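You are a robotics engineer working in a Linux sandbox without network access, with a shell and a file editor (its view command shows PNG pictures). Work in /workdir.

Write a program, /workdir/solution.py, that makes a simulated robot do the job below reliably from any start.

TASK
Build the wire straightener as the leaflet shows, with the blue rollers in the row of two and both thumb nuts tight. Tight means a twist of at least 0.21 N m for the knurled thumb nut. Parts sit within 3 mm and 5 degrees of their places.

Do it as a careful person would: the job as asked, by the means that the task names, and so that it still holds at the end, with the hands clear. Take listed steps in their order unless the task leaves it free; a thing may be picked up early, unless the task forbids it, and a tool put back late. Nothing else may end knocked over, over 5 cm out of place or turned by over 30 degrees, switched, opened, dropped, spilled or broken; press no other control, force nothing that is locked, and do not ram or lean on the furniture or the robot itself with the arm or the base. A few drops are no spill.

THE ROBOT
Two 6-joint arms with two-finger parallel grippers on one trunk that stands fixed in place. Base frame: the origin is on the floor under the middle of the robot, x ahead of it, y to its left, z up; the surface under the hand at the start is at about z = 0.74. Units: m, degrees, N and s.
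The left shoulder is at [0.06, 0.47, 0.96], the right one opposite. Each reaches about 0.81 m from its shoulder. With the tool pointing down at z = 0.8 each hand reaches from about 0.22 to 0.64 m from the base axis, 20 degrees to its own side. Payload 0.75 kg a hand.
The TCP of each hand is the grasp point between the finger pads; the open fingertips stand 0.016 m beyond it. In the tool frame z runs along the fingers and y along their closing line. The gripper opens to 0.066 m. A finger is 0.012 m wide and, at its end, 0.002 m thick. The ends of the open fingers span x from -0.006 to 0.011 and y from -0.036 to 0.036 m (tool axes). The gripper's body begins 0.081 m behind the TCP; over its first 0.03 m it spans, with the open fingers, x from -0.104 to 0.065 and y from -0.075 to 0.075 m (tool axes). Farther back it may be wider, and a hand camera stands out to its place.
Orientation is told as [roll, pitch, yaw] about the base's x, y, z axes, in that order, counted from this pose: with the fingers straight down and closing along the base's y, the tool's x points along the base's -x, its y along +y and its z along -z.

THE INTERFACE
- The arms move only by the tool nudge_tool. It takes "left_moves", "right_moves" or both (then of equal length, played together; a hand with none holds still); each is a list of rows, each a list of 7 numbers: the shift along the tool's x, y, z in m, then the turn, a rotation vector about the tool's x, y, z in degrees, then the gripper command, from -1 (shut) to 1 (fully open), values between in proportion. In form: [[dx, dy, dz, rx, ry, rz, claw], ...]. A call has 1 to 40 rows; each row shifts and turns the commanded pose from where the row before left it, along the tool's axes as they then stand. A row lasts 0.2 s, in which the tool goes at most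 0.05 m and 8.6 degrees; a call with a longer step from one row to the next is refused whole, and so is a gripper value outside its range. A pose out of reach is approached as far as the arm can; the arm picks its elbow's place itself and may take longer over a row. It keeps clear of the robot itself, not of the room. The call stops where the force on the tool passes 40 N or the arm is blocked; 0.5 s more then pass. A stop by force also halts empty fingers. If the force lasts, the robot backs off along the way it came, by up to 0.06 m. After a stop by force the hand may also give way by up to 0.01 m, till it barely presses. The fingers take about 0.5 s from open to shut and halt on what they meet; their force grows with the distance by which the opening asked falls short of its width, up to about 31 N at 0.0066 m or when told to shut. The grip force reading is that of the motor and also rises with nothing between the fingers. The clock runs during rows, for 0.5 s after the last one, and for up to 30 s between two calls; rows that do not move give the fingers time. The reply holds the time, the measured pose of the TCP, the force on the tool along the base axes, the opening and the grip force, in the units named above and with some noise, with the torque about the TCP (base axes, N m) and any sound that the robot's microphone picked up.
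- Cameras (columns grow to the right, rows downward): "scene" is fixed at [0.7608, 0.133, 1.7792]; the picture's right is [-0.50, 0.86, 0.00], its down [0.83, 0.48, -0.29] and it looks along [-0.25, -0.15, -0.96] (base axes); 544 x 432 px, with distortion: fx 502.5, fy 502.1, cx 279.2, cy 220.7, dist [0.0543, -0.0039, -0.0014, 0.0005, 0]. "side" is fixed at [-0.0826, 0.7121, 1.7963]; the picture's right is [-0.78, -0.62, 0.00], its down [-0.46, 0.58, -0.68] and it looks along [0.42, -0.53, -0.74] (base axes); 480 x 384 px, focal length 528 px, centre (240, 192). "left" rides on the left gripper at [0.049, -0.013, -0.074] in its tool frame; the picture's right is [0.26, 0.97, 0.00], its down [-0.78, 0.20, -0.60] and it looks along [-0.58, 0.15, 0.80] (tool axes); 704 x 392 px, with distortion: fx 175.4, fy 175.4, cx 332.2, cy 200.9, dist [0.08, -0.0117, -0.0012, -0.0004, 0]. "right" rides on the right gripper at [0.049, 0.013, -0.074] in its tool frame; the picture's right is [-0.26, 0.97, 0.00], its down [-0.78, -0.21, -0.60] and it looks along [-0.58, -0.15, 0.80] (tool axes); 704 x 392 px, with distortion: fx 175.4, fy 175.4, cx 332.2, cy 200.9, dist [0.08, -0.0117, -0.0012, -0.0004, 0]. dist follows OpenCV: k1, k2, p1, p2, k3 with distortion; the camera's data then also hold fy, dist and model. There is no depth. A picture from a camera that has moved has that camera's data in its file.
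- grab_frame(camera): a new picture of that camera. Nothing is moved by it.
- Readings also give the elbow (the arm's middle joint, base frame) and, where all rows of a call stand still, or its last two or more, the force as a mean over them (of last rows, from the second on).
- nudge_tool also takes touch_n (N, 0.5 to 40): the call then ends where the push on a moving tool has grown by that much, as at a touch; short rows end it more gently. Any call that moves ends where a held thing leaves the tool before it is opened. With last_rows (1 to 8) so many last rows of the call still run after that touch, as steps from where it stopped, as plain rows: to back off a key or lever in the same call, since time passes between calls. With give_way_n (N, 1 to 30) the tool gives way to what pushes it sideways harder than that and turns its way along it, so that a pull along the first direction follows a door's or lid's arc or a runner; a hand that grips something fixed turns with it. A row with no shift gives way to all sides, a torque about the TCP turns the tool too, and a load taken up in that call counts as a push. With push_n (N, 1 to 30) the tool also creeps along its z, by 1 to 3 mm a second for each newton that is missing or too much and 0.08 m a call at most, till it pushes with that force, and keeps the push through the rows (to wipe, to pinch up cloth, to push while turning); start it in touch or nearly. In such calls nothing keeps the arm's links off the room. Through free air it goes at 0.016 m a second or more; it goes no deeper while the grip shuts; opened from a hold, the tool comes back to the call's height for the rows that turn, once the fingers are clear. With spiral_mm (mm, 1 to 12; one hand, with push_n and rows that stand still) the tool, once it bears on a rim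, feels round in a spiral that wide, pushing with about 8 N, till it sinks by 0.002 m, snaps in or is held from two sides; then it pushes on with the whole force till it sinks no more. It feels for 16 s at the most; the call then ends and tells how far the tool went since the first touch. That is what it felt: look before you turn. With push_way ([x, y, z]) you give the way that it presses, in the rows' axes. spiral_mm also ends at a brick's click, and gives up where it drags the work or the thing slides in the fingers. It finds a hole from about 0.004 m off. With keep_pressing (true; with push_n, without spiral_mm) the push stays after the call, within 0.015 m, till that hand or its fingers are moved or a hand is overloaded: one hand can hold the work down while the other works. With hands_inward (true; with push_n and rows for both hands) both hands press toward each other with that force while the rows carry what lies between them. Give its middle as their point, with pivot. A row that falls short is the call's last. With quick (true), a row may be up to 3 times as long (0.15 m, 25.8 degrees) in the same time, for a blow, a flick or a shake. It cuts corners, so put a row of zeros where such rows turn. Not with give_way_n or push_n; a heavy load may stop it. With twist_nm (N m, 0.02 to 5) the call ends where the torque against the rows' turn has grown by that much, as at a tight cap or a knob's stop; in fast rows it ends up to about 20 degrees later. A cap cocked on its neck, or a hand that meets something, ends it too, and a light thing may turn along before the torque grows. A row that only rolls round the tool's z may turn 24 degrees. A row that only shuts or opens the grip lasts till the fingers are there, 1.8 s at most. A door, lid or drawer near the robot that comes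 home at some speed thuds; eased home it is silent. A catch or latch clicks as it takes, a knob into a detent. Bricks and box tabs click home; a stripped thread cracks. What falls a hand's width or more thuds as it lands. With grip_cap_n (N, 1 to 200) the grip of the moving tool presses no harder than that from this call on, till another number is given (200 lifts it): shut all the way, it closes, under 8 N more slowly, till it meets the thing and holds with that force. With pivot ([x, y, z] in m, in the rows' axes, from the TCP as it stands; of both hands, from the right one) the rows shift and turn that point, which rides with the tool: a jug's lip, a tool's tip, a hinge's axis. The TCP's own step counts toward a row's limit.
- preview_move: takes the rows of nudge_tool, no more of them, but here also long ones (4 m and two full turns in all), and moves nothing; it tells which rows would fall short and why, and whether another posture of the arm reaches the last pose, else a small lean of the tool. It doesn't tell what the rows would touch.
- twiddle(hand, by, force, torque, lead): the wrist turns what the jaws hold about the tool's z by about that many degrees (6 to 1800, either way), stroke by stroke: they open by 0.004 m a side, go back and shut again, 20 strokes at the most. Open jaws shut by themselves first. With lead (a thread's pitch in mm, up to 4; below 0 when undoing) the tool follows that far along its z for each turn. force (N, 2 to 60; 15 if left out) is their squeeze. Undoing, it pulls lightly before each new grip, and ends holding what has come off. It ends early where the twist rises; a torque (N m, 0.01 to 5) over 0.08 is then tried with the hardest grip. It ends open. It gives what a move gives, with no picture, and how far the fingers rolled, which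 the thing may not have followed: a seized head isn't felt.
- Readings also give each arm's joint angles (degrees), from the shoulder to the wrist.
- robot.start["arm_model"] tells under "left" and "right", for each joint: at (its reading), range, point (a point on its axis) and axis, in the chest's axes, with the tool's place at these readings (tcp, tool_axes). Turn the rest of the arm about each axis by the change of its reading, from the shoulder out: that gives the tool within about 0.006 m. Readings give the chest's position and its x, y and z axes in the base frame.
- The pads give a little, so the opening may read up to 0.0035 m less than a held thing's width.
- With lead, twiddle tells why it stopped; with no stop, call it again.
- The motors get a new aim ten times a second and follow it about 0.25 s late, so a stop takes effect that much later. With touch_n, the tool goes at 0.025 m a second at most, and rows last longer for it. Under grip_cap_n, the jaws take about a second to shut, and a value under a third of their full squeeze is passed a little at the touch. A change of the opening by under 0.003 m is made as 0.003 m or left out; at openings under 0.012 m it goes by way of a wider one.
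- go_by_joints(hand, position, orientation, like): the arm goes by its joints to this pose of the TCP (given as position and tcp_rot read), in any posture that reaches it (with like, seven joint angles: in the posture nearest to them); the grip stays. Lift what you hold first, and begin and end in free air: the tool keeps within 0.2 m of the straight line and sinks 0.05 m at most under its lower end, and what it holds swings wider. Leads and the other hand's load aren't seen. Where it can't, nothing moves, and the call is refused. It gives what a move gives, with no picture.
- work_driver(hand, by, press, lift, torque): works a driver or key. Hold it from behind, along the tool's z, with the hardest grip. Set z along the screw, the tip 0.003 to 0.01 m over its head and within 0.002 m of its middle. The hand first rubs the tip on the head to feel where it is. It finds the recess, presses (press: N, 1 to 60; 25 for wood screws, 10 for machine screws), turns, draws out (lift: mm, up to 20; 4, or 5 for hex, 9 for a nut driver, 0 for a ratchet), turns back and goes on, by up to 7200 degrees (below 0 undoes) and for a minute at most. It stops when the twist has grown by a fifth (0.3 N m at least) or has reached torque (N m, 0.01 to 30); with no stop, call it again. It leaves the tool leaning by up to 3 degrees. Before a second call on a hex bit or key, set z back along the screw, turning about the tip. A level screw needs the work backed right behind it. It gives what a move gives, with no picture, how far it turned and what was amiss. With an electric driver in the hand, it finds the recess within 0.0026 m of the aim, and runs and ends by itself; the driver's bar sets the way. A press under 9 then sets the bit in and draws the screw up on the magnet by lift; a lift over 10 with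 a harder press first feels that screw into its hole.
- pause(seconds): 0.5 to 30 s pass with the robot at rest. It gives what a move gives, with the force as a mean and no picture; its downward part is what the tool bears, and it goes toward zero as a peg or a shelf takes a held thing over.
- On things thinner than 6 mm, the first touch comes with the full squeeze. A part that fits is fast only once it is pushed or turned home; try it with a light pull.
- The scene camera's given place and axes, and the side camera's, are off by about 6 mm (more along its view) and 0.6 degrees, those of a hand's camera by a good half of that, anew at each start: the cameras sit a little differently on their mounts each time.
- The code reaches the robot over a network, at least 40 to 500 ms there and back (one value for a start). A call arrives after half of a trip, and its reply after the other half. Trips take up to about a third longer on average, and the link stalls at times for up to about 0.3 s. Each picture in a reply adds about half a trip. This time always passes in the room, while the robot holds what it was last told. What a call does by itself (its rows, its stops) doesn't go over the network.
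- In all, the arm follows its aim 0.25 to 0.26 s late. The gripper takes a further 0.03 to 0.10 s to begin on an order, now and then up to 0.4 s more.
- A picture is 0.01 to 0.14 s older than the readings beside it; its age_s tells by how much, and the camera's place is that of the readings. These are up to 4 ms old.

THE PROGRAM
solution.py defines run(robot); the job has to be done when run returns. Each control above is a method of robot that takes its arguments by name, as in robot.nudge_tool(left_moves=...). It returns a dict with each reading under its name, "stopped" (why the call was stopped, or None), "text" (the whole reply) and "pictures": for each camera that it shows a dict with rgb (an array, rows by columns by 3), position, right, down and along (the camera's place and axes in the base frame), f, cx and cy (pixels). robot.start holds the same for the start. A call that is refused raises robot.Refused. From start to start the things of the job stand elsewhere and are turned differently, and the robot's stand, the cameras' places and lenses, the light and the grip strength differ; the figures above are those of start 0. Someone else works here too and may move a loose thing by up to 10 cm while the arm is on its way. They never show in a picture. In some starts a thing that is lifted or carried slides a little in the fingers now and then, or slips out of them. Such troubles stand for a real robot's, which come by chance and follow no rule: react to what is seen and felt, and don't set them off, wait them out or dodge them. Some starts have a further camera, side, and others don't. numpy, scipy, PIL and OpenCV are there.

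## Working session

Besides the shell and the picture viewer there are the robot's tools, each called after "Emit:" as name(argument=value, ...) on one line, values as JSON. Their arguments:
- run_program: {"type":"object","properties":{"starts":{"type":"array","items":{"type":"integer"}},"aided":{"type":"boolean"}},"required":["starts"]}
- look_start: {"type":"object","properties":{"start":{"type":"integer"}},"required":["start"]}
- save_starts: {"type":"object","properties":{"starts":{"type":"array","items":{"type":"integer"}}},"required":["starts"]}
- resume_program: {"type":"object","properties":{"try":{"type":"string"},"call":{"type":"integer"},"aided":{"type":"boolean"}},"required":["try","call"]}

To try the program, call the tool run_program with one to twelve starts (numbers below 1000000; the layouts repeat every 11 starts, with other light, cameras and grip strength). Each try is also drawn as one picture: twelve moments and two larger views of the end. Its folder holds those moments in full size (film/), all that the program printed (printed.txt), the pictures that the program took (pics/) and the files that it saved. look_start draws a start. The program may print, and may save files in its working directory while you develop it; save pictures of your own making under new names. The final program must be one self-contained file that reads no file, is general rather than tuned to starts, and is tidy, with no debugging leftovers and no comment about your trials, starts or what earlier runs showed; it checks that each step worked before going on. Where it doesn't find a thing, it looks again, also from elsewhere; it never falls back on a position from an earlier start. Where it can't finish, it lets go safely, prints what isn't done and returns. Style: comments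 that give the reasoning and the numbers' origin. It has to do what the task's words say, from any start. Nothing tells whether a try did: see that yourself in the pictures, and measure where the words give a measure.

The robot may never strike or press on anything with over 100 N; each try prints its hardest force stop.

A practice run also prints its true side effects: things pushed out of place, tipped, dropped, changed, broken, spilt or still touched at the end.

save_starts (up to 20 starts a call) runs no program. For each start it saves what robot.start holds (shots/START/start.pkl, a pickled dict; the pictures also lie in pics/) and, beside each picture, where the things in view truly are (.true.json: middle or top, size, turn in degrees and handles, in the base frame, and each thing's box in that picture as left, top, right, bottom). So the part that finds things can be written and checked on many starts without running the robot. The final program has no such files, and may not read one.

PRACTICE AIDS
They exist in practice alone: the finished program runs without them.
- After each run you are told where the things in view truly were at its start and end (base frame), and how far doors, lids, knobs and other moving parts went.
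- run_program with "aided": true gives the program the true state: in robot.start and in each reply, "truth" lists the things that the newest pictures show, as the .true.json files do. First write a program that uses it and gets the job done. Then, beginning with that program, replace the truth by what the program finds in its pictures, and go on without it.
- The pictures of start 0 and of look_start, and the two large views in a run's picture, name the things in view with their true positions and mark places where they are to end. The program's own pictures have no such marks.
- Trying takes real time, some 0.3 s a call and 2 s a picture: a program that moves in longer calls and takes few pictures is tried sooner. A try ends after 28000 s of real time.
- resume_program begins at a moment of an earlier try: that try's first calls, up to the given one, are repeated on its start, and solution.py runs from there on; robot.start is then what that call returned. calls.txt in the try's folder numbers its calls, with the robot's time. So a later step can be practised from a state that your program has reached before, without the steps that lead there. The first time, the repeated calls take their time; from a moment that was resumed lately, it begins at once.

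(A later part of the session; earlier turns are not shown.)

```bash
cd /workdir; cut -c1-220 runs/017_start8/notes.txt | head -150
```

```text
3 t7 overview 0.75 0.85 0.87 0.89 0.80
5 t12 sight base 272 346 2.85 [-3.1  4.1 -0.1]
7 t15 sight base 189 235 0.84 [-1.9  0.8 -0.5]
9 t18 sight base 174 230 1.50 [ 1.6 -3.6  0.2]
11 t22 sight base 263 328 0.73 [ 0.4 -0.1 -0.3]
13 t26 sight base 165 227 1.15 [-0.7  0.4 -0.1]
17 t32 plate [ 599.5 -339.3  770.1] 1.48 1.92
25 t42 sight right 61 80 1.73 [-5.7  2.1 -0. ]
27 t44 sight right 54 58 3.21 [-0.7  0.6  0.3]
29 t46 sight right 28 28 0.18 [ 0.5 -0.3  0. ]
31 t48 sight right 24 53 0.23 [ 0.1  0.3 -0.1]
33 t50 sight right 45 45 0.15 [ 0.   0.2 -0. ]
35 t53 sight right 101 115 1.59 [ 1.  -0.5 -0.3]
37 t55 sight right 144 165 1.63 [-0.5  0.3  0.1]
39 t58 sight right 66 71 0.58 [0.2 0.1 0.1]
41 t60 sight right 27 31 0.55 [-0.2  0.2  0. ]
44 t68 sight base 185 242 3.47 [-0.2  1.2  0. ]
46 t71 sight base 190 253 2.52 [-1.5  0.3 -0.2]
48 t72 sight base 190 255 1.94 [-0.6 -1.   0.9]
50 t77 sight base 230 304 8.98 [-1.   1.  -0.7]
52 t79 sight base 249 331 2.54 [ 0.5  1.5 -0.1]
60 t89 sight left 136 144 1.46 [-3.5  0.9 -1.8]
62 t91 sight left 73 83 1.52 [ 0.3  0.8 -0.6]
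64 t93 sight left 34 34 1.44 [0.7 0.8 0. ]
66 t96 sight left 50 53 0.71 [ 0.2  0.3 -0.6]
68 t98 sight left 62 67 0.42 [-0.3 -0.2  0.1]
70 t100 sight left 116 126 1.07 [ 0.5 -0.2  1. ]
74 t104 sight left 40 43 0.58 [-0.  0.  0.]
76 t106 sight left 21 21 0.24 [0.3 0.  0.1]
76 t106 part blue False [516.8  10.9 773.3] 83 0.42
76 t106 part blue False [705.  171.7 756.2] 33 0.00
76 t106 part blue False [706.1 -37.6 753.7] 38 0.00
76 t106 part blue False [693.   77.6 757.8] 43 0.00
76 t106 part blue False [699.9  56.9 754.3] 41 0.00
76 t106 part blue False [700.2  28.5 757.1] 38 0.00
76 t106 part bush True [550.2 191.9 767.7] 0.36 1.29
76 t106 part bush True [591.4 331.9 767.6] 0.05 1.24
76 t106 part bush True [595.  132.1 767.7] 0.49 1.36
76 t106 part bush True [463.5  88.3 749.4] 100 1.47
76 t106 part bush True [404.8 288.3 749.5] 99 1.17
76 t106 part bush False [515.5  15.4 768.9] 0.19 0.00
76 t106 part bush False [506.4 -27.1 755.3] 96 0.00
76 t106 part bush False [694.8 170.4 754.2] 56 0.00
76 t106 part bush False [709.9 -14.1 754.1] 38 0.00
76 t106 part bush False [721.6 530.4 754.8] 65 0.00
76 t106 part bush False [754.2 583.5 749.7] 97 0.00
76 t106 part bush False [703.4  77.6 754.1] 58 0.00
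76 t106 part bush False [702.   63.2 754. ] 37 0.00
76 t106 part nut False [707.  536.2 747.3] 0.08 0.00
76 t106 part nut False [728.2 547.1 753.8] 89 0.00
76 t106 part nut False [674.3 536.  747.3] 0.07 0.00
76 t106 part nut False [557.3 536.7 747.3] 0.09 0.00
76 t106 part nut False [513.2  13.  771.9] 88 0.00
76 t106 part white False [786.6 542.6 757.8] 90 0.00
76 t106 part white False [717.3 540.8 757.8] 90 0.00
76 t106 part white False [601.9 394.3 758.4] 95 0.55
76 t106 part white False [795.1 196.5 757.4] 59 0.28
76 t106 part white False [519.4 108.  755.1] 49 0.29
76 t106 part white False [493.5   4.6 753.6] 90 0.51
76 t106 part white False [653.7 280.4 758.1] 92 0.47
76 t106 part white False [671.  539.9 757.8] 90 0.00
76 t106 part white False [548.1 418.2 755.3] 68 0.35
76 t106 part axle False [802.6 534.7 747.9] 98 0.50
76 t106 part axle True [596.8 389.2 762. ] 0.12 1.27
76 t106 part axle True [645.9 280.9 762.1] 0.60 1.28
76 t106 part axle True [554.1 421.3 747.9] 98 1.01
76 t106 part axle False [800.8 192.4 748.3] 100 0.40
76 t106 part axle False [452.  533.4 748.4] 101 0.35
76 t106 part axle True [510.5 107.  762.1] 0.67 1.17
76 t106 part axle False [588.4 533.2 746.7] 108 0.36
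76 t106 part axle True [645.5 133.6 762. ] 0.37 1.14
76 t106 part axle False [716.7 534.2 748. ] 97 0.39
76 t106 part axle False [494.9  10.  761.1] 102 0.49
76 t106 part axle False [524.7  35.2 758.1] 96 0.43
76 t106 part axle False [530.6  35.8 761.6] 0.05 0.29
76 t106 part blue True [ 421.7 -241.2  757.9] 43 1.51
76 t106 part blue True [ 531.9 -489.6  757.8] 90 1.07
76 t106 part blue False [ 648.3 -127.3  756.8] 90 0.00
76 t106 part blue False [518.3  20.8 768.3] 91 0.34
76 t106 part blue False [ 599.4 -582.6  754.2] 87 0.00
76 t106 part blue False [ 718.9 -198.9  757.9] 44 0.00
76 t106 part blue False [ 425.5 -519.2  747.8] 0.06 0.00
76 t106 part bush True [ 472.3 -373.7  767.6] 0.16 0.85
76 t106 part bush True [ 474.3 -434.8  772.1] 38 0.79
76 t106 part bush False [510.2  10.  772.3] 46 0.00
76 t106 part bush False [ 634.7 -129.8  771.2] 0.26 0.40
76 t106 part bush False [ 727.2 -205.7  754.3] 46 0.00
76 t106 part bush False [ 610.9 -580.2  749.6] 0.00 0.00
76 t106 part bush False [ 412.6 -515.8  750.5] 109 0.00
76 t106 part bush False [704.9  15.3 757.2] 37 0.00
76 t106 part bush False [716.4 -57.2 750.5] 46 0.00
76 t106 part bush False [ 538.4 -379.7  772.2] 54 0.00
76 t106 part bush False [ 422.2 -544.   749.6] 98 0.00
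76 t106 part bush False [711.2 -16.2 754.3] 42 0.00
76 t106 part bush False [ 722.9 -173.8  754.3] 46 0.00
76 t106 part nut True [ 470.  -376.5  765.3] 0.35 1.45
76 t106 part nut True [ 478.5 -436.5  765.3] 0.12 1.35
76 t106 part nut False [ 536.5 -381.3  773.1] 132 0.00
76 t106 part nut False [ 470.1 -305.   772.7] 138 0.00
76 t106 part nut False [ 538.9 -239.6  772.9] 136 0.00
76 t106 part nut False [514.4  16.1 770. ] 90 0.00
76 t106 part nut False [ 635.5 -128.1  770.6] 96 0.00
76 t106 part white True [ 533.4 -379.9  766.1] 1.03 1.63
76 t106 part white True [ 535.2 -239.8  766.1] 1.11 1.59
76 t106 part white True [ 469.9 -308.7  766.1] 1.02 1.58
76 t106 part white False [495.7 -12.  772.6] 25 0.57
76 t106 part white False [ 425.5 -519.2  747.8] 0.06 0.00
76 t106 part white False [528.4 -78.7 776.6] 69 0.45
76 t106 part white False [ 718.2 -198.5  757.9] 44 0.00
76 t106 part white False [ 599.4 -582.6  754.2] 87 0.00
76 t106 part white False [696.   31.3 758.4] 48 0.00
76 t106 part axle False [ 796.3 -220.2  748.1] 97 0.61
76 t106 part axle False [526.9 -60.9 767.6] 107 0.50
76 t106 part axle False [493.3 -14.8 763. ] 101 0.49
76 t106 part axle False [558.6 -90.6 762.4] 101 0.37
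76 t106 part axle False [548.2 -79.8 761.4] 94 0.42
76 t106 part axle False [571.7   0.1 749.1] 108 0.00
76 t106 part axle False [586.1 -22.8 753. ] 81 0.34
76 t106 part axle False [554.3  13.9 754.8] 125 0.15
== cp 76 t106 fitted 0 cpu 50
76 t106 tow 3.52 left [512.7  13.9 758. ] [285. -35. 758.] [374.7 -63.2 758. ] 163 [0.4 0.5 0.1] []
78 t140 sight base 241 326 3.15 [-0.8  0.5 -0.1]
81 t145 towing [12.3 17.1 -0.3] [ 1.1  0.2 -0.3  0.1 -0.4  0.1] 14.70
82 t147 towing [27.2 29.2 -2.3] [ 3.1  0.3 -0.5  0.7 -0.6  0.1] 14.50
83 t148 towing [ 4.5 -0.4 -1.6] [ 3.3 -0.1 -0.1  0.7 -0.4  0.1] 11.20
84 t150 towing [-4.2 -4.1 -0.7] [ 3.  -0.2 -0.2  0.7 -0.1 -0.1] 11.20
85 t151 towing [ 1.   1.1 -0.4] [ 3.  -0.1 -0.4  0.9  0.1 -0.3] 11.20
86 t152 towing [1.1 0.1 0.3] [ 3.1 -0.1 -0.3  0.8  0.1 -0.1] 11.20
87 t154 towing [13.1  6.3  0.2] [ 3.9 -0.3 -0.   0.9  0.3  0.2] 11.20
88 t155 towing [13.3  7.8  0.6] [ 4.6 -0.3 -0.1  1.4  0.4 -0.2] 11.20
89 t157 towing [10.2  5.3  0.8] [ 5.2 -0.3  0.2  1.6  0.3 -0.3] 11.40
90 t158 towing [4.9 1.6 0.9] [ 5.5 -0.3  0.2  1.3  0.3 -0.2] 11.20
91 t160 towing [-1.7 -1.6  1.3] [ 5.4 -0.3  0.4  1.2  0.1  0.1] 11.20
92 t161 towing [-0.6 -2.   1.5] [ 5.3 -0.3  0.4  1.4  0.4 -0.1] 11.20
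93 t162 towing [-0.9 -1.6  1.7] [ 5.2 -0.2  0.4  1.7  0.5 -0.3] 11.20
94 t164 towing [-0.6 -1.8  1.8] [ 5.1 -0.2  0.6  1.8  0.3 -0.5] 11.20
95 t165 towing [-1.5 -1.3  2.2] [ 5.  -0.1  0.7  1.6  0.1 -0.3] 11.00
   !! 96 None left hand out of reach, approached as far as the arm can: row 2 (row 2: the arm would meet the robot's body; short by 0.005 m and 0.0 degrees)
102 t177 base 0.78 [355. -54. 758.] 168
104 t181 sight base 228 248 1.26 [-2.6 -2.1  0.4]
106 t184 sight base 193 231 1.53 [-0.4 -0.6  0.5]
108 t187 sight base 185 229 0.31 [ 0.1 -0.2  0.2]
110 t192 sight base 292 342 0.23 [ 0.1  0.2 -0.1]
112 t195 sight base 177 196 1.03 [ 0.2 -0.6 -0. ]
115 t205 sight base 205 236 0.79 [-0.3  0.1  0.4]
117 t208 sight base 241 310 1.55 [-0.1 -0.2 -0.5]
119 t210 sight base 225 304 2.08 [0.3 0.5 0.1]
121 t215 sight base 190 229 2.34 [-0.2  0.3  0.7]
123 t219 sight base 176 239 0.37 [0.  0.3 0. ]
== cp 123 t219 fitted 0 cpu 52
```

```bash
cd /workdir; cat dev/src/e_arm.py; cat dev/devjob.py; cat solution.py
```

```text
# ============================================================================ moving an arm

class Miss(Exception):
    """A step failed in a way that a new look around `where`, and a new try, may mend."""

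    def __init__(self, why, where):
        super().__init__(why)
        self.where = where


class Servo:
    """A Kalman filter for how far from their aim an arm's joints come to rest.

    The state: the shift and turn by which the commanded pose is off what the rows add up to, and
    for each joint a constant droop, a droop with the links' weight, and the lag of its friction.
    """
    STICKING = rad([.22, .62, .38, .05, .05, .1])       # the usual lag, from slow moves to and fro

    def __init__(self, side, q):
        self.side, self.x = side, np.r_[np.zeros(18), -self.STICKING]
        self.P = np.diag(np.r_[np.zeros(6), rad([.1, .3, .3, .1, .3, .1, 0, .1, .1, .2, .3, 0]), 0.3 * self.STICKING + rad(.03)] ** 2)
        self.restart(q, 4)

    def restart(self, q, doubt=1):
        """The commanded pose is about that of the readings q."""
        self.x[:6], self.P[:6], self.P[:, :6], self.origin = 0, 0, 0, chain(self.side, q)[0]
        self.P[:6, :6] = doubt ** 2 * spread(0.0015, 0.002, 0.2, 0.2)

    def terms(self, q, ways):
        _, _, points, axes = chain(self.side, q)
        turns = np.c_[np.cross(axes, self.origin - points), axes].T
        return np.c_[np.linalg.pinv(turns, 1e-3), np.eye(6), np.diag(gravity_torques(self.side, q)), np.diag(ways)]

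    def aim_for(self, q, ways=np.zeros(6)):
        """The aim that brings the joints to q; `ways` tells for each from which side (-1 to 1)."""
        return q - self.terms(q, ways) @ self.x

    def learn(self, q, ways, error):
        H = self.terms(q, ways)
        # A joint that was not led may rest anywhere within its friction.
        noise = np.diag((rad(0.05) + 0.15 * self.STICKING + 3 * self.STICKING * (abs(ways) < 1)) ** 2)
        self.P[6:12, 6:12] += np.eye(6) * rad(0.015) ** 2
        if error @ np.linalg.solve(H @ self.P @ H.T + noise, error) > 60:
            self.P[:6, :6] += spread(0.005, 0.005, 0.7, 0.7)        # the robot has reset its command
        K = self.P @ H.T @ np.linalg.inv(H @ self.P @ H.T + noise)
        self.x += K @ error
        self.P -= K @ H @ self.P


class Arm:
    """One arm, moved along paths of joint angles so that its posture is always the planned one."""

    def __init__(self, robot, side, cal):
        self.robot, self.side, self.cal = robot, side, cal
        self.take(robot.start)
        self.aim = self.q.copy()        # where the rows so far have left the commanded pose
        self.servo = Servo(side, self.q)
        self.claw = 1.0
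        self.held = None                # the part in the fingers, told in the tool frame

    def take(self, reply):
        self.q, self.gap = read_joints(reply, self.side), reply[self.side + '_finger_gap']
        self.stopped, self.text = reply.get('stopped') or '', reply.get('text', '')

    @property
    def pose(self):
        return self.cal.tool(self.side, self.q)

    @property
    def load(self):
        return self.held.carried(*self.pose)

    def send(self, rows, **options):
        """Play the rows. Tells whether the commanded pose is where they were to leave it."""
        for k in range(0, len(rows), 40):
            self.take(self.robot.nudge_tool(**{self.side + '_moves': rows[k:k + 40]}, **options))
            cut_short = self.stopped or 'out of reach' in self.text
            if cut_short:
                self.aim = self.q.copy()
                self.servo.restart(self.q)
            if self.held and (self.gap < 0.005 or 'left the tool' in self.stopped):
                lost, self.held = self.load, None
                raise Miss(f'the {NAME[lost.kind]} slipped out of the fingers', lost.p)
            if cut_short:
                return False
        return True

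    def play(self, path, touching=False):
        """Lead each joint along the path by its friction's lag, and take that lead back at the end."""
        aims = []
        for k, q in enumerate(path):
            ahead = path[min(k + 2, len(path) - 1)] - (path[k - 3] if k > 2 else self.q)
            ways = np.clip(ahead / rad(0.06), -1, 1)
            aims.append(self.servo.aim_for(q, ways))
        rows, (p0, R0) = [], chain(self.side, self.aim)[:2]
        for self.aim in aims + [aims[-1], self.servo.aim_for(path[-1])]:
            p, R = chain(self.side, self.aim)[:2]
            shift, twist = R0.T @ (p - p0), turn_of(R0.T @ R)
            count = int(max(norm(shift) / 0.049, norm(twist) / rad(8.5))) + 1
            rows += [np.r_[shift @ turn(twist * k / count) / count, deg(twist) / count, self.claw].tolist()
                     for k in range(count)]
            p0, R0 = p, R
        done = self.send(rows)
        if done and not touching:
            self.servo.learn(path[-1], ways, self.q - path[-1])
        return done

    def roll(self, angle, step, **options):
        """Turn the last joint alone by `angle` degrees, clockwise as seen along the fingers."""
        count = int(abs(angle) / step) + 1
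        self.aim = self.aim + np.r_[np.zeros(5), SIGN[self.side] * rad(angle)]
        return self.send([[0] * 5 + [float(angle / count), self.claw]] * count, **options)

    def path_to(self, p, R, step, start=None):
        p0, R0 = start or self.pose
        twist = turn_of(R @ R0.T)
        count = int(max(norm(p - p0) / step, norm(twist) / rad(6))) + 1
        return [self.cal.joints(self.side, p0 + (p - p0) * t, turn(twist * t) @ R0) for t in eased(count)]

    def line(self, p, R, step=0.02, touching=False):
        return self.play(self.path_to(p, R, step), touching)

    def settle(self, p, R, within, tries=3):
        """Friction scatters each move by about 0.6 mm: repeat it until the pads are near enough."""
        for _ in range(tries):
            now_p, now_R = self.pose
            if norm((now_p + now_R @ PAD - p - R @ PAD) * [1, 1, 0.6]) < within:
                break
            self.line(p, R, 0.004)

    def open_to(self, gap):
        """Set the opening that the next rows ask for."""
        self.claw = float(np.clip(gap / 0.033 - 1, -1, 1))

    def grip(self, gap, **options):
        self.open_to(gap)
        self.send([[0] * 6 + [self.claw]], **options)

    def unload(self):
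        """Take the strain out of the soft joints, so that the hand doesn't jump as it lets go."""
        self.play([self.q.copy()], touching=True)

    def let_go(self, room=0.008):
        width, self.held = self.gap, None
        self.unload()
        self.grip(width + room)

    def look(self):
        picture = self.robot.grab_frame(camera=self.side)['pictures'][self.side]
        return View(picture, self.side, self.gap).place(self.cal)


def eased(count):
    """Fractions of a way in about `count` rows, the last of them short."""
    return np.r_[np.arange(1, count) / count, 1 - 0.3 / count, 1] if count > 2 else np.arange(1, count + 1) / count


import sys,pickle,time
sys.path.insert(0,'/workdir/dev')
import job
from job import *
np.set_printoptions(suppress=True,linewidth=200,precision=1)
LOG=[]
OUT=[None]
def say(*w):
    if OUT[0] is None: return print(*w)
    print(*w,file=OUT[0],flush=True)
class Counted:
    def __init__(s, robot, n=0): s.__dict__.update(robot=robot, n=n, start=robot.start, Refused=robot.Refused, last=robot.start, t=0)
    def __getattr__(s, name):
        def call(**k):
            s.n += 1
            s.last = r = getattr(s.robot, name)(**k)
            s.t = r.get('time_s', s.t)
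            if r.get('stopped') or 'out of reach' in r.get('text',''): say('   !!', s.n, r.get('stopped'), extra(r)[:200])
            return r
        return call
def extra(r): return ' | '.join(l for l in r['text'].split('\n') if not l.startswith(('left_', 'right_', 'chest', 'time_s')) and 'joints allow' not in l)
def fmt(w):
    if isinstance(w,(float,np.floating)): return '%.2f'%w if abs(w)<20 else '%.0f'%w
    return str(w)
def note(self,*w): say('%d t%.0f'%(self.robot.n,self.robot.t),*map(fmt,w))
Workplace.note=note
_look=Arm.look
def look(self):
    v=_look(self);v.n=self.robot.n;v.truth=self.robot.last.get('truth')
    LOG.append(dict(n=v.n,side=self.side,gap=self.gap,truth=v.truth,x=self.cal.x.copy(),held=self.held and (self.held.kind,self.held.p,self.held.R)));return v
Arm.look=look
def _red(self): return (_shape,(next((k for k,s in SHAPES.items() if s is self),None) or self.rounds,))
def _shape(k): return SHAPES[k] if isinstance(k,str) else Shape(k,step=.02)
Shape.__reduce__=_red
def save(name,w):
    r=w.robot;w.robot=None
    for a in w.arms.values(): a.robot=None
    pickle.dump((r.n,w),open(name+'.pkl','wb'));w.robot=r
    for a in w.arms.values(): a.robot=r
    pickle.dump(LOG,open('log.pkl','wb'))
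def load(path,robot=None):
    n,w=pickle.load(open(path,'rb'))
    if robot:
        w.robot=Counted(robot,n)
        for a in w.arms.values(): a.robot=w.robot
    return w
def note(self,*w):
    if w[0]=='checkpoint':
        save('cp%d'%self.robot.n,self);say('== cp',self.robot.n,'t%.0f'%self.robot.t,'fitted',len(self.fitted),'cpu %.0f'%time.process_time());return
    say('%d t%.0f'%(self.robot.n,self.robot.t),*map(fmt,w))
Workplace.note=note
def devrun(robot,resume=None,stop=None):
    import traceback
    OUT[0]=open('notes.txt','w')
    w=load(resume,robot) if resume else Builder(Counted(robot))
    if resume:
        for a in w.arms.values(): a.claw=a.claw
    if stop:
        op=Builder.open_places
        Builder.open_places=lambda self:[] if len(self.fitted)>=stop else op(self)
    try:
        if not resume: w.survey()
        w.build()
    except (Trouble,Miss,robot.Refused) as e: print('Stopped:',e);say('STOPPED',e,traceback.format_exc()[-600:])
    except Exception as e: print('CRASH',traceback.format_exc()[-500:]);say(traceback.format_exc());save('end',w);return
    w.finish();save('end',w)
MOVES=[]
_learn=Servo.learn
def learn(self,q,ways,error):
    MOVES.append(dict(side=self.side,q=q,ways=ways,error=error,aim=self.aim_for(q,ways),x=self.x.copy(),origin=self.origin));_learn(self,q,ways,error)
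Servo.learn=learn
_save=save
def save(name,w): _save(name,w);pickle.dump(MOVES,open('moves.pkl','wb'))
import sys
sys.path.insert(0,'/workdir/dev')
from devjob import *
def run(robot):
    del STEPS[:4]
    devrun(robot)
```

```bash
cd /workdir; for s in 8 27; do echo ==== $s; grep -v " part " runs/017_start$s/notes.txt | awk '/== cp/{c++} c>=2' | cut -c1-200 | head -130; done
```

```text
==== 8
== cp 123 t219 fitted 0 cpu 52
123 t219 plan plate [ 599.5 -339.3  770.1] 1.48 True 0.31 right -0.00 True
126 t228 again plate [ 600.  -336.3  772.4] [0.5 3.  2.3] 1.10 0.93 0.98
129 t233 gripped 52 [-0.1  0.2 -1.8]
131 t238 hold 0.88 [-0.6 -0.3  1.8] [-0.3 -0.2  0.1]
131 t238 sight base 67 76 0.56 [-0.1 -0.1  0.4]
131 t238 hover [ 0.8 -2.3 -2.1] 0.12
137 t248 peck 17.50 [-0.9 -0.  18.5] [-0.3 -0.3  6. ]
142 t255 peck 9.00 [-0.7 -0.1 10.3] [-0.9 -0.2  2.2]
143 t256 down [-0.3  0.4  1.6]
144 t258 down [0.2 0.8 1.5]
145 t260 down [0.4 0.9 0.8]
149 t265 sight base 142 272 0.53 [0.  0.3 0. ]
149 t265 seated plate [0.9 0.2 0.9] 1.06 0.92 0.97
== cp 149 t265 fitted 1 cpu 52
149 t265 plan nut [ 478.5 -436.5  765.3] 0.12 True 1.86 right -0.00 True
151 t269 again nut [ 478.3 -435.9  766. ] [-0.2  0.7  0.7] 0.13 0.91 0.65
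155 t275 gripped 27 [-0.5 -0.4 -0.2]
157 t282 hold 0.80 [ 0.4 -0.2  0.6] [-0.1  2.   0. ]
157 t282 sight base 122 138 2.64 [1.1 0.1 0.1]
157 t282 hover [-0.5 -1.  -1.4] 1.72
161 t290 peck 11.00 [-0.4  0.4 14.3] [-0.4  0.7  8.7]
162 t296 started [-0.7  0.8  7.7] [ 1.  -0.2 11.4] 
== cp 164 t298 fitted 2 cpu 52
167 t308 sight base 152 169 0.49 [ 0.3 -0.1  0.1]
173 t323 stroke False 279 [ 0.6 -0.4 -0.7] 25 0.00 0.09 
   !! 182 stopped in row 13 (right hand): the torque grew by the amount asked; the commanded pose is now the measured one stopped in row 13 (right hand): the torque grew by the amount asked; the comma
182 t340 stroke False 174 [ 0.3 -0.4 -0.7] 25 0.04 -0.11 stopped in row 13 (right hand): the torque grew by the amount asked; the commanded pose is
191 t356 stroke False 279 [0.5 0.8 4.5] 27 0.03 0.04 
200 t374 stroke False 279 [0.6 1.  2.7] 27 0.02 0.03 
209 t391 stroke False 279 [0.9 1.3 2.5] 27 0.00 0.06 
218 t408 stroke False 280 [ 0.6 -0.6  1.7] 27 -0.02 0.03 
226 t424 stroke False 279 [ 0.6 -0.1  0.5] 27 -0.05 0.04 
   !! 235 stopped in row 6 (right hand): the torque grew by the amount asked; the commanded pose is now the measured one stopped in row 6 (right hand): the torque grew by the amount asked; the command
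235 t438 stroke False 69 [0.  1.5 0.6] 27 0.02 -0.05 stopped in row 6 (right hand): the torque grew by the amount asked; the commanded pose is 
   !! 241 stopped in row 5 (right hand): the torque grew by the amount asked; the commanded pose is now the measured one stopped in row 5 (right hand): the torque grew by the amount asked; the command
241 t446 stroke False 48 [ 4.5 -4.   1.9] 26 0.03 -0.15 stopped in row 5 (right hand): the torque grew by the amount asked; the commanded pose is 
   !! 250 stopped in row 4 (right hand): the torque grew by the amount asked; the commanded pose is now the measured one stopped in row 4 (right hand): the torque grew by the amount asked; the command
250 t458 stroke False 40 [10.4 -6.7  4.5] 21 0.06 -0.07 stopped in row 4 (right hand): the torque grew by the amount asked; the commanded pose is 
   !! 259 stopped in row 3 (right hand): the torque grew by the amount asked; the commanded pose is now the measured one stopped in row 3 (right hand): the torque grew by the amount asked; the command
259 t469 stroke False 6.17 [ 5.7 -0.3  2.1] 26 0.01 -0.20 stopped in row 3 (right hand): the torque grew by the amount asked; the commanded pose is 
   !! 268 stopped in row 3 (right hand): the torque grew by the amount asked; the commanded pose is now the measured one stopped in row 3 (right hand): the torque grew by the amount asked; the command
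268 t480 stroke False 9.15 [ 5.8 -1.4  2. ] 26 0.00 -0.11 stopped in row 3 (right hand): the torque grew by the amount asked; the commanded pose is 
   !! 275 stopped in row 2 (right hand): the torque grew by the amount asked; the commanded pose is now the measured one stopped in row 2 (right hand): the torque grew by the amount asked; the command
275 t488 stroke False 5.39 [ 1.7 -0.9  1. ] 27 0.01 -0.12 stopped in row 2 (right hand): the torque grew by the amount asked; the commanded pose is 
   !! 284 stopped in row 3 (right hand): the torque grew by the amount asked; the commanded pose is now the measured one stopped in row 3 (right hand): the torque grew by the amount asked; the command
284 t498 stroke False 11.35 [ 7.1 -2.5  3. ] 26 0.04 -0.16 stopped in row 3 (right hand): the torque grew by the amount asked; the commanded pose is 
   !! 293 stopped in row 3 (right hand): the torque grew by the amount asked; the commanded pose is now the measured one stopped in row 3 (right hand): the torque grew by the amount asked; the command
293 t509 stroke False 6.68 [-0.3 -1.4  0.2] 27 0.02 -0.07 stopped in row 3 (right hand): the torque grew by the amount asked; the commanded pose is 
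   !! 302 stopped in row 3 (right hand): the torque grew by the amount asked; the commanded pose is now the measured one stopped in row 3 (right hand): the torque grew by the amount asked; the command
302 t520 stroke False 12.31 [ 7.2 -2.6  2.3] 26 -0.01 -0.20 stopped in row 3 (right hand): the torque grew by the amount asked; the commanded pose is 
308 t526 sight base 151 169 22 [ 0.4 -1.3  0.1]
308 t526 seated nut [-0.1 -0.   1. ] 0.35 0.86 0.76
== cp 308 t526 fitted 2 cpu 53
310 t528 sight base 149 169 14.63 [ 0.2 -1.1  0.1]
   !! 313 stopped in row 3 (right hand): the torque grew by the amount asked; the commanded pose is now the measured one stopped in row 3 (right hand): the torque grew by the amount asked; the command
313 t533 stroke False 8.90 [-0.5  0.   1.2] 28 0.03 -0.10 stopped in row 3 (right hand): the torque grew by the amount asked; the commanded pose is 
   !! 320 stopped in row 3 (right hand): the torque grew by the amount asked; the commanded pose is now the measured one stopped in row 3 (right hand): the torque grew by the amount asked; the command
320 t541 stroke False 10.59 [ 7.2 -1.3  1.6] 26 -0.02 -0.14 stopped in row 3 (right hand): the torque grew by the amount asked; the commanded pose is 
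   !! 329 stopped in row 2 (right hand): the torque grew by the amount asked; the commanded pose is now the measured one stopped in row 2 (right hand): the torque grew by the amount asked; the command
329 t552 stroke False 5.26 [ 2.1 -0.9  1.5] 27 0.03 -0.10 stopped in row 2 (right hand): the torque grew by the amount asked; the commanded pose is 
   !! 338 stopped in row 3 (right hand): the torque grew by the amount asked; the commanded pose is now the measured one stopped in row 3 (right hand): the torque grew by the amount asked; the command
338 t562 stroke False 6.65 [ 5.5 -1.8  1.7] 27 0.03 -0.24 stopped in row 3 (right hand): the torque grew by the amount asked; the commanded pose is 
   !! 346 stopped in row 3 (right hand): the torque grew by the amount asked; the commanded pose is now the measured one stopped in row 3 (right hand): the torque grew by the amount asked; the command
346 t571 stroke False 8.67 [-1.2 -1.2 -0.4] 27 0.01 -0.05 stopped in row 3 (right hand): the torque grew by the amount asked; the commanded pose is 
   !! 355 stopped in row 3 (right hand): the torque grew by the amount asked; the commanded pose is now the measured one stopped in row 3 (right hand): the torque grew by the amount asked; the command
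355 t582 stroke False 8.86 [ 5.9 -2.3  0.9] 27 -0.02 -0.18 stopped in row 3 (right hand): the torque grew by the amount asked; the commanded pose is 
   !! 364 stopped in row 3 (right hand): the torque grew by the amount asked; the commanded pose is now the measured one stopped in row 3 (right hand): the torque grew by the amount asked; the command
364 t593 stroke False 9.60 [ 4.6 -2.2  0.6] 27 0.01 -0.15 stopped in row 3 (right hand): the torque grew by the amount asked; the commanded pose is 
   !! 373 stopped in row 3 (right hand): the torque grew by the amount asked; the commanded pose is now the measured one stopped in row 3 (right hand): the torque grew by the amount asked; the command
373 t604 stroke False 16.59 [ 6.2 -3.4  0.4] 26 -0.07 -0.17 stopped in row 3 (right hand): the torque grew by the amount asked; the commanded pose is 
   !! 382 stopped in row 3 (right hand): the torque grew by the amount asked; the commanded pose is now the measured one stopped in row 3 (right hand): the torque grew by the amount asked; the command
382 t614 stroke False 11.19 [ 5.2 -3.   0.7] 27 -0.08 -0.14 stopped in row 3 (right hand): the torque grew by the amount asked; the commanded pose is 
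   !! 389 stopped in row 8 (right hand): the held thing left the tool; the commanded pose is now the measured one stopped in row 8 (right hand): the held thing left the tool; the commanded pose is now
389 t625 stroke False 105 [  1.3 -12.   -0.2] 0.00 0.07 0.00 stopped in row 8 (right hand): the held thing left the tool; the commanded pose is now the
400 t642 sight base 26 101 0.41 [0.1 0.1 0.2]
400 t642 seated nut [-0.  -0.5  2.3] 0.08 0.15 -0.03
407 t653 sight base 0.00 2 0.00 [0. 0. 0.]
407 t653 sight base 0.00 4 0.00 [ 0. -0.  0.]
407 t653 sight base 0.00 12 0.00 [ 0. -0.  0.]
407 t653 seated nut [-0.   0.4 -0.2] 0.26 0.20 0.06
407 t653 MISS the thumb nut did not stay on its post [444.  -78.  795.8]
== cp 407 t653 fitted 1 cpu 54
== cp 421 t665 fitted 1 cpu 55
421 t665 plan nut [ 470.  -376.5  765.3] 0.35 True 1.88 right -0.00 True
423 t669 again nut [ 469.8 -375.8  765.3] [-0.2  0.7 -0.1] 0.28 0.92 0.64
427 t675 gripped 27 [ 0.3 -0.7 -0.3]
429 t681 hold 0.70 [-0.5 -0.6  1.1] [-0.2  0.2 -0. ]
429 t681 sight base 28 133 1.74 [0.4 0.6 0. ]
431 t687 hold 0.79 [-0.1 -0.1 -0.3] [-0.2 -0.1  0. ]
432 t690 aside nut [ 308.8 -260.9  747.3] 0.42 -0.99
437 t698 base 0.68 [358. -33. 788.] 0.00
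439 t703 sight base 50 129 1.57 [ 8.4 12.5 -0. ]
441 t705 sight base 44 67 35 [-0.7  4.3  0.6]
443 t708 sight base 4.42 85 0.58 [-0.2  0.5  0. ]
445 t713 sight base 9.12 156 0.22 [-0.1  0.  -0.2]
447 t716 sight base 8.81 80 5.30 [0.6 1.3 0.4]
448 t716 base 0.74 [355. -30. 788.] 0.00
450 t721 sight base 51 136 1.50 [11.6  8.6  0. ]
452 t724 sight base 8.65 76 0.30 [ 0.2 -0.3 -0. ]
454 t727 sight base 61 88 7.00 [ 0.1 -2.  -0.1]
456 t732 sight base 1.09 148 0.60 [-0.  -0.5  0. ]
458 t735 sight base 12.78 89 1.56 [ 0.1 -0.8 -0.2]
467 t751 sight left 122 128 0.81 [ 0.3 -0.2 -0.1]
469 t753 sight left 63 64 0.30 [-0.2 -0.1  0. ]
471 t755 sight left 27 28 0.46 [0.3 0.1 0.1]
473 t758 sight left 40 40 0.21 [0.2 0.1 0.1]
475 t760 sight left 54 54 0.56 [-0.2 -0.1 -0.3]
477 t762 sight left 106 112 1.42 [ 0.4 -0.3 -0.4]
481 t766 sight left 56 57 1.04 [0.1 0.1 0.3]
483 t768 sight left 24 24 0.02 [0.1 0.  0. ]
492 t783 sight right 128 138 6.13 [ 0.5  0.8 -0.6]
494 t785 sight right 84 84 1.06 [-0.2  0.4 -0.3]
496 t787 sight right 41 41 0.42 [-0.1  0.  -0. ]
498 t789 sight right 55 55 0.76 [ 0.1 -0.1 -0.1]
500 t791 sight right 77 78 0.33 [ 0.  -0.3 -0. ]
502 t793 sight right 113 128 1.72 [ 0.6 -0.3 -0.2]
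504 t796 sight right 135 156 0.86 [ 0.2  0.3 -0. ]
506 t798 sight right 100 103 0.27 [-0.   0.2  0.1]
508 t800 sight right 35 35 1.09 [0.1 0.5 0. ]
508 t800 base 0.79 [352. -36. 788.] 0.00
510 t805 sight base 50 67 0.18 [ 2.3 -0.3 -0. ]
512 t808 sight base 52 75 2.36 [-0.2 -0.9 -0.1]
514 t811 sight base 65 84 0.10 [-0.   0.2  0.1]
516 t815 sight base 115 157 10.18 [ 0.5  0.4 -1.5]
518 t818 sight base 63 76 0.72 [-0.   0.4  0.1]
521 t828 sight base 45 65 0.14 [-0.  -0.2 -0. ]
523 t831 sight base 57 79 0.42 [ 0.1  0.1 -0.1]
525 t834 sight base 51 65 0.18 [ 0.2  0.  -0.1]
527 t838 sight base 48 69 0.79 [-0.3  0.  -0.2]
==== 27
== cp 122 t209 fitted 0 cpu 49
122 t209 plan plate [ 660.4 -379.5  769.9] 0.68 True 8.86 right -0.00 False
125 t218 again plate [ 659.9 -379.8  772. ] [-0.5 -0.3  2.1] 0.11 0.91 0.87
129 t224 gripped 52 [ 0.4 -0.6 -0.2]
== cp 129 t224 fitted 0 cpu 49
131 t232 hold 0.87 [ 0.2 -0.1  1.4] [ 2.  -1.7  0.1]
133 t236 aside plate [ 340.9 -257.1  743. ] 3.00 0.97
== cp 136 t241 fitted 0 cpu 50
136 t241 plan plate [ 340.9 -257.1  743. ] 0.00 True 1.67 right -0.00 True
138 t243 again plate [ 343.4 -258.5  750.4] [ 2.6 -1.4  7.4] 0.40 0.63 0.87
142 t250 gripped 52 [ 0.6 -0.8 -0.7]
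144 t254 hold 0.86 [-0.8 -0.2 -4.5] [-0.  -5.2 -1.9]
144 t254 sight base 54 61 1.79 [-0.6 -0.3  0.4]
144 t254 hover [-0.4 -1.4  1.5] 4.52
146 t255 hold 0.87 [ 0.1  0.  -0.5] [-0.4  0.1 -0. ]
146 t255 sight base 60 66 1.84 [-0.5 -0.3  0.5]
146 t255 hover [-2.8 -1.4 -1. ] 0.54
152 t265 peck 17.50 [ 1.   0.2 20.1] [ 0.3 -0.1  7.2]
157 t272 peck 9.00 [ 0.1  0.2 10.5] [ 0.1 -0.2  1.4]
158 t273 down [ 0.2 -0.2  1.4]
162 t277 sight base 126 276 1.35 [ 0.  -0.5 -0.1]
162 t277 seated plate [0.2 0.1 2. ] 1.11 0.92 0.97
== cp 162 t277 fitted 1 cpu 50
162 t277 plan nut [ 539.5 -484.1  765.3] 0.17 True 2.06 right -0.00 True
164 t281 again nut [ 540.3 -482.9  764.6] [ 0.8  1.2 -0.7] 0.11 0.90 0.58
168 t287 gripped 27 [-1.3  0.4  1. ]
170 t294 hold 0.73 [ 1.2 -0.1 -0.4] [-0.1  0.7  0. ]
170 t294 sight base 93 98 1.01 [-0.1  0.2  0.3]
170 t294 hover [0.5 1.3 1.9] 0.68
175 t302 peck 11.00 [ 0.1 -0.5 14. ] [0.7 0.3 8.8]
176 t309 started [0.  0.9 7.6] [ 1.1 -0.1 11.7] 
== cp 178 t311 fitted 2 cpu 50
181 t321 sight base 56 57 3.13 [1.1 0.  0.1]
187 t333 stroke False 279 [0.2 1.7 1.1] 27 -0.01 0.06 
   !! 193 stopped in row 14 (right hand): the torque grew by the amount asked; the commanded pose is now the measured one stopped in row 14 (right hand): the torque grew by the amount asked; the comma
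193 t347 stroke False 184 [-0.1  0.1 -0.3] 25 0.00 -0.11 stopped in row 14 (right hand): the torque grew by the amount asked; the commanded pose is
202 t364 stroke False 280 [0.2 1.9 4.6] 27 0.03 0.08 
211 t380 stroke False 280 [0.1 0.6 1. ] 27 -0.01 0.04 
219 t395 stroke False 279 [0.1 0.5 0. ] 27 0.03 0.06 
225 t407 stroke False 279 [-0.   1.8  0.5] 27 0.02 0.08 
231 t420 stroke False 279 [-0.2  1.   0. ] 27 0.01 0.09 
   !! 238 stopped in row 6 (right hand): the torque grew by the amount asked; the commanded pose is now the measured one stopped in row 6 (right hand): the torque grew by the amount asked; the command
238 t431 stroke False 74 [ 1.1 -1.8  0.8] 27 0.01 -0.12 stopped in row 6 (right hand): the torque grew by the amount asked; the commanded pose is 
   !! 247 stopped in row 3 (right hand): the torque grew by the amount asked; the commanded pose is now the measured one stopped in row 3 (right hand): the torque grew by the amount asked; the command
247 t442 stroke False 8.51 [ 5.3 -0.4  4.9] 26 -0.03 -0.19 stopped in row 3 (right hand): the torque grew by the amount asked; the commanded pose is 
   !! 256 stopped in row 3 (right hand): the torque grew by the amount asked; the commanded pose is now the measured one stopped in row 3 (right hand): the torque grew by the amount asked; the command
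256 t453 stroke False 10.87 [ 4.2 -0.4  3. ] 27 0.02 -0.15 stopped in row 3 (right hand): the torque grew by the amount asked; the commanded pose is 
   !! 264 stopped in row 3 (right hand): the torque grew by the amount asked; the commanded pose is now the measured one stopped in row 3 (right hand): the torque grew by the amount asked; the command
264 t462 stroke False 9.65 [0.3 0.5 2.6] 27 0.02 -0.05 stopped in row 3 (right hand): the torque grew by the amount asked; the commanded pose is 
   !! 273 stopped in row 3 (right hand): the torque grew by the amount asked; the commanded pose is now the measured one stopped in row 3 (right hand): the torque grew by the amount asked; the command
273 t472 stroke False 11.23 [1.  0.4 2.2] 27 -0.05 -0.06 stopped in row 3 (right hand): the torque grew by the amount asked; the commanded pose is 
   !! 282 stopped in row 5 (right hand): the torque grew by the amount asked; the commanded pose is now the measured one stopped in row 5 (right hand): the torque grew by the amount asked; the command
282 t484 stroke False 57 [ 7.3 -9.5  4.5] 21 -0.03 0.02 stopped in row 5 (right hand): the torque grew by the amount asked; the commanded pose is 
   !! 291 stopped in row 3 (right hand): the torque grew by the amount asked; the commanded pose is now the measured one stopped in row 3 (right hand): the torque grew by the amount asked; the command
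291 t495 stroke False 9.07 [ 1.  -1.6  0.4] 27 0.03 -0.11 stopped in row 3 (right hand): the torque grew by the amount asked; the commanded pose is 
   !! 299 stopped in row 3 (right hand): the torque grew by the amount asked; the commanded pose is now the measured one stopped in row 3 (right hand): the torque grew by the amount asked; the command
299 t504 stroke False 12.64 [ 5.7 -3.1  0.7] 26 -0.04 -0.18 stopped in row 3 (right hand): the torque grew by the amount asked; the commanded pose is 
   !! 306 stopped in row 3 (right hand): the torque grew by the amount asked; the commanded pose is now the measured one stopped in row 3 (right hand): the torque grew by the amount asked; the command
306 t512 stroke False 13.07 [ 4.1 -2.5  1.4] 27 -0.02 -0.11 stopped in row 3 (right hand): the torque grew by the amount asked; the commanded pose is 
312 t517 sight base 45 46 6.71 [ 0.7 -1.2  0. ]
312 t517 seated nut [-0.2 -0.2  1.1] 0.32 0.89 0.72
== cp 312 t517 fitted 2 cpu 51
314 t519 sight base 44 46 6.51 [ 0.2 -1.3  0. ]
   !! 320 stopped in row 3 (right hand): the torque grew by the amount asked; the commanded pose is now the measured one stopped in row 3 (right hand): the torque grew by the amount asked; the command
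320 t528 stroke False 9.93 [ 1.3 -0.   1.2] 27 -0.02 -0.10 stopped in row 3 (right hand): the torque grew by the amount asked; the commanded pose is 
   !! 329 stopped in row 3 (right hand): the torque grew by the amount asked; the commanded pose is now the measured one stopped in row 3 (right hand): the torque grew by the amount asked; the command
329 t538 stroke False 12.94 [ 1.  -0.1  1.4] 27 -0.01 -0.09 stopped in row 3 (right hand): the torque grew by the amount asked; the commanded pose is 
   !! 338 stopped in row 3 (right hand): the torque grew by the amount asked; the commanded pose is now the measured one stopped in row 3 (right hand): the torque grew by the amount asked; the command
338 t548 stroke False 32 [ 2.3 -0.8  2.7] 27 0.04 -0.11 stopped in row 3 (right hand): the torque grew by the amount asked; the commanded pose is 
   !! 347 stopped in row 3 (right hand): the torque grew by the amount asked; the commanded pose is now the measured one stopped in row 3 (right hand): the torque grew by the amount asked; the command
347 t558 stroke False 11.12 [-1.   0.2  0.6] 27 -0.03 -0.07 stopped in row 3 (right hand): the torque grew by the amount asked; the commanded pose is 
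   !! 356 stopped in row 3 (right hand): the torque grew by the amount asked; the commanded pose is now the measured one stopped in row 3 (right hand): the torque grew by the amount asked; the command
356 t568 stroke False 12.08 [-0.6 -0.   0.2] 27 -0.02 -0.11 stopped in row 3 (right hand): the torque grew by the amount asked; the commanded pose is 
   !! 362 stopped in row 3 (right hand): the torque grew by the amount asked; the commanded pose is now the measured one stopped in row 3 (right hand): the torque grew by the amount asked; the command
362 t575 stroke False 12.23 [0.1 0.1 0.4] 27 -0.01 -0.12 stopped in row 3 (right hand): the torque grew by the amount asked; the commanded pose is 
   !! 371 stopped in row 3 (right hand): the torque grew by the amount asked; the commanded pose is now the measured one stopped in row 3 (right hand): the torque grew by the amount asked; the command
371 t585 stroke False 30 [-0.5  0.6  0.9] 27 0.01 -0.09 stopped in row 3 (right hand): the torque grew by the amount asked; the commanded pose is 
   !! 378 stopped in row 3 (right hand): the torque grew by the amount asked; the commanded pose is now the measured one stopped in row 3 (right hand): the torque grew by the amount asked; the command
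378 t593 stroke False 11.22 [-1.9  0.2 -0.1] 27 -0.04 -0.10 stopped in row 3 (right hand): the torque grew by the amount asked; the commanded pose is 
   !! 387 stopped in row 3 (right hand): the torque grew by the amount asked; the commanded pose is now the measured one stopped in row 3 (right hand): the torque grew by the amount asked; the command
387 t603 stroke False 8.60 [-1.   0.4  0.5] 27 -0.02 -0.05 stopped in row 3 (right hand): the torque grew by the amount asked; the commanded pose is 
   !! 394 stopped in row 3 (right hand): the torque grew by the amount asked; the commanded pose is now the measured one stopped in row 3 (right hand): the torque grew by the amount asked; the command
394 t612 stroke False 27 [ 1.3 -0.4  1.4] 27 -0.01 -0.15 stopped in row 3 (right hand): the torque grew by the amount asked; the commanded pose is 
   !! 403 stopped in row 3 (right hand): the torque grew by the amount asked; the commanded pose is now the measured one stopped in row 3 (right hand): the torque grew by the amount asked; the command
403 t622 stroke False 11.98 [ 1.2 -0.1  1.9] 27 -0.05 -0.09 stopped in row 3 (right hand): the torque grew by the amount asked; the commanded pose is 
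   !! 412 stopped in row 3 (right hand): the torque grew by the amount asked; the commanded pose is now the measured one stopped in row 3 (right hand): the torque grew by the amount asked; the command
412 t632 stroke False 12.80 [ 1.4 -0.1  1.1] 27 -0.01 -0.14 stopped in row 3 (right hand): the torque grew by the amount asked; the commanded pose is 
   !! 419 stopped in row 3 (right hand): the torque grew by the amount asked; the commanded pose is now the measured one stopped in row 3 (right hand): the torque grew by the amount asked; the command
419 t639 stroke False 9.61 [-0.8 -0.  -0.2] 27 -0.02 -0.07 stopped in row 3 (right hand): the torque grew by the amount asked; the commanded pose is 
   !! 427 stopped in row 3 (right hand): the torque grew by the amount asked; the commanded pose is now the measured one stopped in row 3 (right hand): the torque grew by the amount asked; the command
427 t648 stroke False 11.70 [ 0.9 -0.4  0.9] 27 -0.06 -0.09 stopped in row 3 (right hand): the torque grew by the amount asked; the commanded pose is 
   !! 436 stopped in row 3 (right hand): the torque grew by the amount asked; the commanded pose is now the measured one stopped in row 3 (right hand): the torque grew by the amount asked; the command
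436 t658 stroke False 29 [0.6 0.2 1.7] 27 0.05 -0.13 stopped in row 3 (right hand): the torque grew by the amount asked; the commanded pose is 
   !! 442 stopped in row 3 (right hand): the torque grew by the amount asked; the commanded pose is now the measured one stopped in row 3 (right hand): the torque grew by the amount asked; the command
442 t665 stroke False 12.58 [-0.7  0.1  1.2] 27 -0.04 -0.08 stopped in row 3 (right hand): the torque grew by the amount asked; the commanded pose is 
448 t671 sight base 69 71 3.84 [ 0.4 -0.4  0.4]
448 t671 seated nut [-0.3 -0.   1.2] 0.12 0.89 0.72
== cp 448 t671 fitted 2 cpu 52
450 t672 sight base 44 47 1.69 [ 0.3 -0.6 -0. ]
   !! 455 stopped in row 3 (right hand): the torque grew by the amount asked; the commanded pose is now the measured one stopped in row 3 (right hand): the torque grew by the amount asked; the command
455 t679 stroke False 8.88 [-0.8 -0.3  1. ] 27 0.01 -0.09 stopped in row 3 (right hand): the torque grew by the amount asked; the commanded pose is 
   !! 463 stopped in row 3 (right hand): the torque grew by the amount asked; the commanded pose is now the measured one stopped in row 3 (right hand): the torque grew by the amount asked; the command
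463 t689 stroke False 11.45 [-0.5 -0.4 -0.1] 27 0.01 -0.08 stopped in row 3 (right hand): the torque grew by the amount asked; the commanded pose is 
   !! 472 stopped in row 3 (right hand): the torque grew by the amount asked; the commanded pose is now the measured one stopped in row 3 (right hand): the torque grew by the amount asked; the command
472 t699 stroke False 12.14 [-0.7 -0.3 -0.1] 27 0.00 -0.06 stopped in row 3 (right hand): the torque grew by the amount asked; the commanded pose is 
   !! 478 stopped in row 3 (right hand): the torque grew by the amount asked; the commanded pose is now the measured one stopped in row 3 (right hand): the torque grew by the amount asked; the command
478 t706 stroke False 12.22 [-0.4 -0.2  0.7] 27 -0.02 -0.09 stopped in row 3 (right hand): the torque grew by the amount asked; the commanded pose is 
   !! 487 stopped in row 3 (right hand): the torque grew by the amount asked; the commanded pose is now the measured one stopped in row 3 (right hand): the torque grew by the amount asked; the command
487 t716 stroke False 13.85 [-0.6 -0.3  0. ] 27 -0.01 -0.10 stopped in row 3 (right hand): the torque grew by the amount asked; the commanded pose is 
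   !! 495 stopped in row 3 (right hand): the torque grew by the amount asked; the commanded pose is now the measured one stopped in row 3 (right hand): the torque grew by the amount asked; the command
495 t724 stroke False 11.91 [-0.7 -0.5 -0.4] 27 0.01 -0.12 stopped in row 3 (right hand): the torque grew by the amount asked; the commanded pose is 
   !! 501 stopped in row 3 (right hand): the torque grew by the amount asked; the commanded pose is now the measured one stopped in row 3 (right hand): the torque grew by the amount asked; the command
501 t731 stroke False 8.11 [ 0.3 -0.2  1.5] 27 -0.04 -0.12 stopped in row 3 (right hand): the torque grew by the amount asked; the commanded pose is 
   !! 508 stopped in row 3 (right hand): the torque grew by the amount asked; the commanded pose is now the measured one stopped in row 3 (right hand): the torque grew by the amount asked; the command
508 t738 stroke False 11.82 [ 1.2 -0.4 -0.4] 27 -0.02 -0.12 stopped in row 3 (right hand): the torque grew by the amount asked; the commanded pose is 
   !! 515 stopped in row 3 (right hand): the torque grew by the amount asked; the commanded pose is now the measured one stopped in row 3 (right hand): the torque grew by the amount asked; the command
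515 t746 stroke False 11.70 [-1.  -0.2  0.4] 27 -0.04 -0.10 stopped in row 3 (right hand): the torque grew by the amount asked; the commanded pose is 
   !! 522 stopped in row 3 (right hand): the torque grew by the amount asked; the commanded pose is now the measured one stopped in row 3 (right hand): the torque grew by the amount asked; the command
522 t754 stroke False 11.28 [ 1.4 -0.7 -0.3] 27 -0.05 -0.09 stopped in row 3 (right hand): the torque grew by the amount asked; the commanded pose is 
   !! 528 stopped in row 3 (right hand): the torque grew by the amount asked; the commanded pose is now the measured one stopped in row 3 (right hand): the torque grew by the amount asked; the command
528 t760 stroke False 13.03 [ 0.6 -0.3  0.9] 27 -0.01 -0.14 stopped in row 3 (right hand): the torque grew by the amount asked; the commanded pose is 
   !! 537 stopped in row 3 (right hand): the torque grew by the amount asked; the commanded pose is now the measured one stopped in row 3 (right hand): the torque grew by the amount asked; the command
537 t771 stroke False 30 [ 1.5 -1.2  0.2] 27 0.05 -0.12 stopped in row 3 (right hand): the torque grew by the amount asked; the commanded pose is 
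   !! 543 stopped in row 3 (right hand): the torque grew by the amount asked; the commanded pose is now the measured one stopped in row 3 (right hand): the torque grew by the amount asked; the command
543 t778 stroke False 13.14 [ 3.5 -1.3  2. ] 27 -0.01 -0.07 stopped in row 3 (right hand): the torque grew by the amount asked; the commanded pose is 
   !! 552 stopped in row 3 (right hand): the torque grew by the amount asked; the commanded pose is now the measured one stopped in row 3 (right hand): the torque grew by the amount asked; the command
552 t788 stroke False 9.09 [ 0.5 -0.4  0.8] 27 0.01 -0.07 stopped in row 3 (right hand): the torque grew by the amount asked; the commanded pose is 
   !! 559 stopped in row 3 (right hand): the torque grew by the amount asked; the commanded pose is now the measured one stopped in row 3 (right hand): the torque grew by the amount asked; the command
559 t796 stroke False 8.45 [-0.9 -0.4 -0.1] 27 -0.01 -0.08 stopped in row 3 (right hand): the torque grew by the amount asked; the commanded pose is 
   !! 567 stopped in row 3 (right hand): the torque grew by the amount asked; the commanded pose is now the measured one stopped in row 3 (right hand): the torque grew by the amount asked; the command
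```

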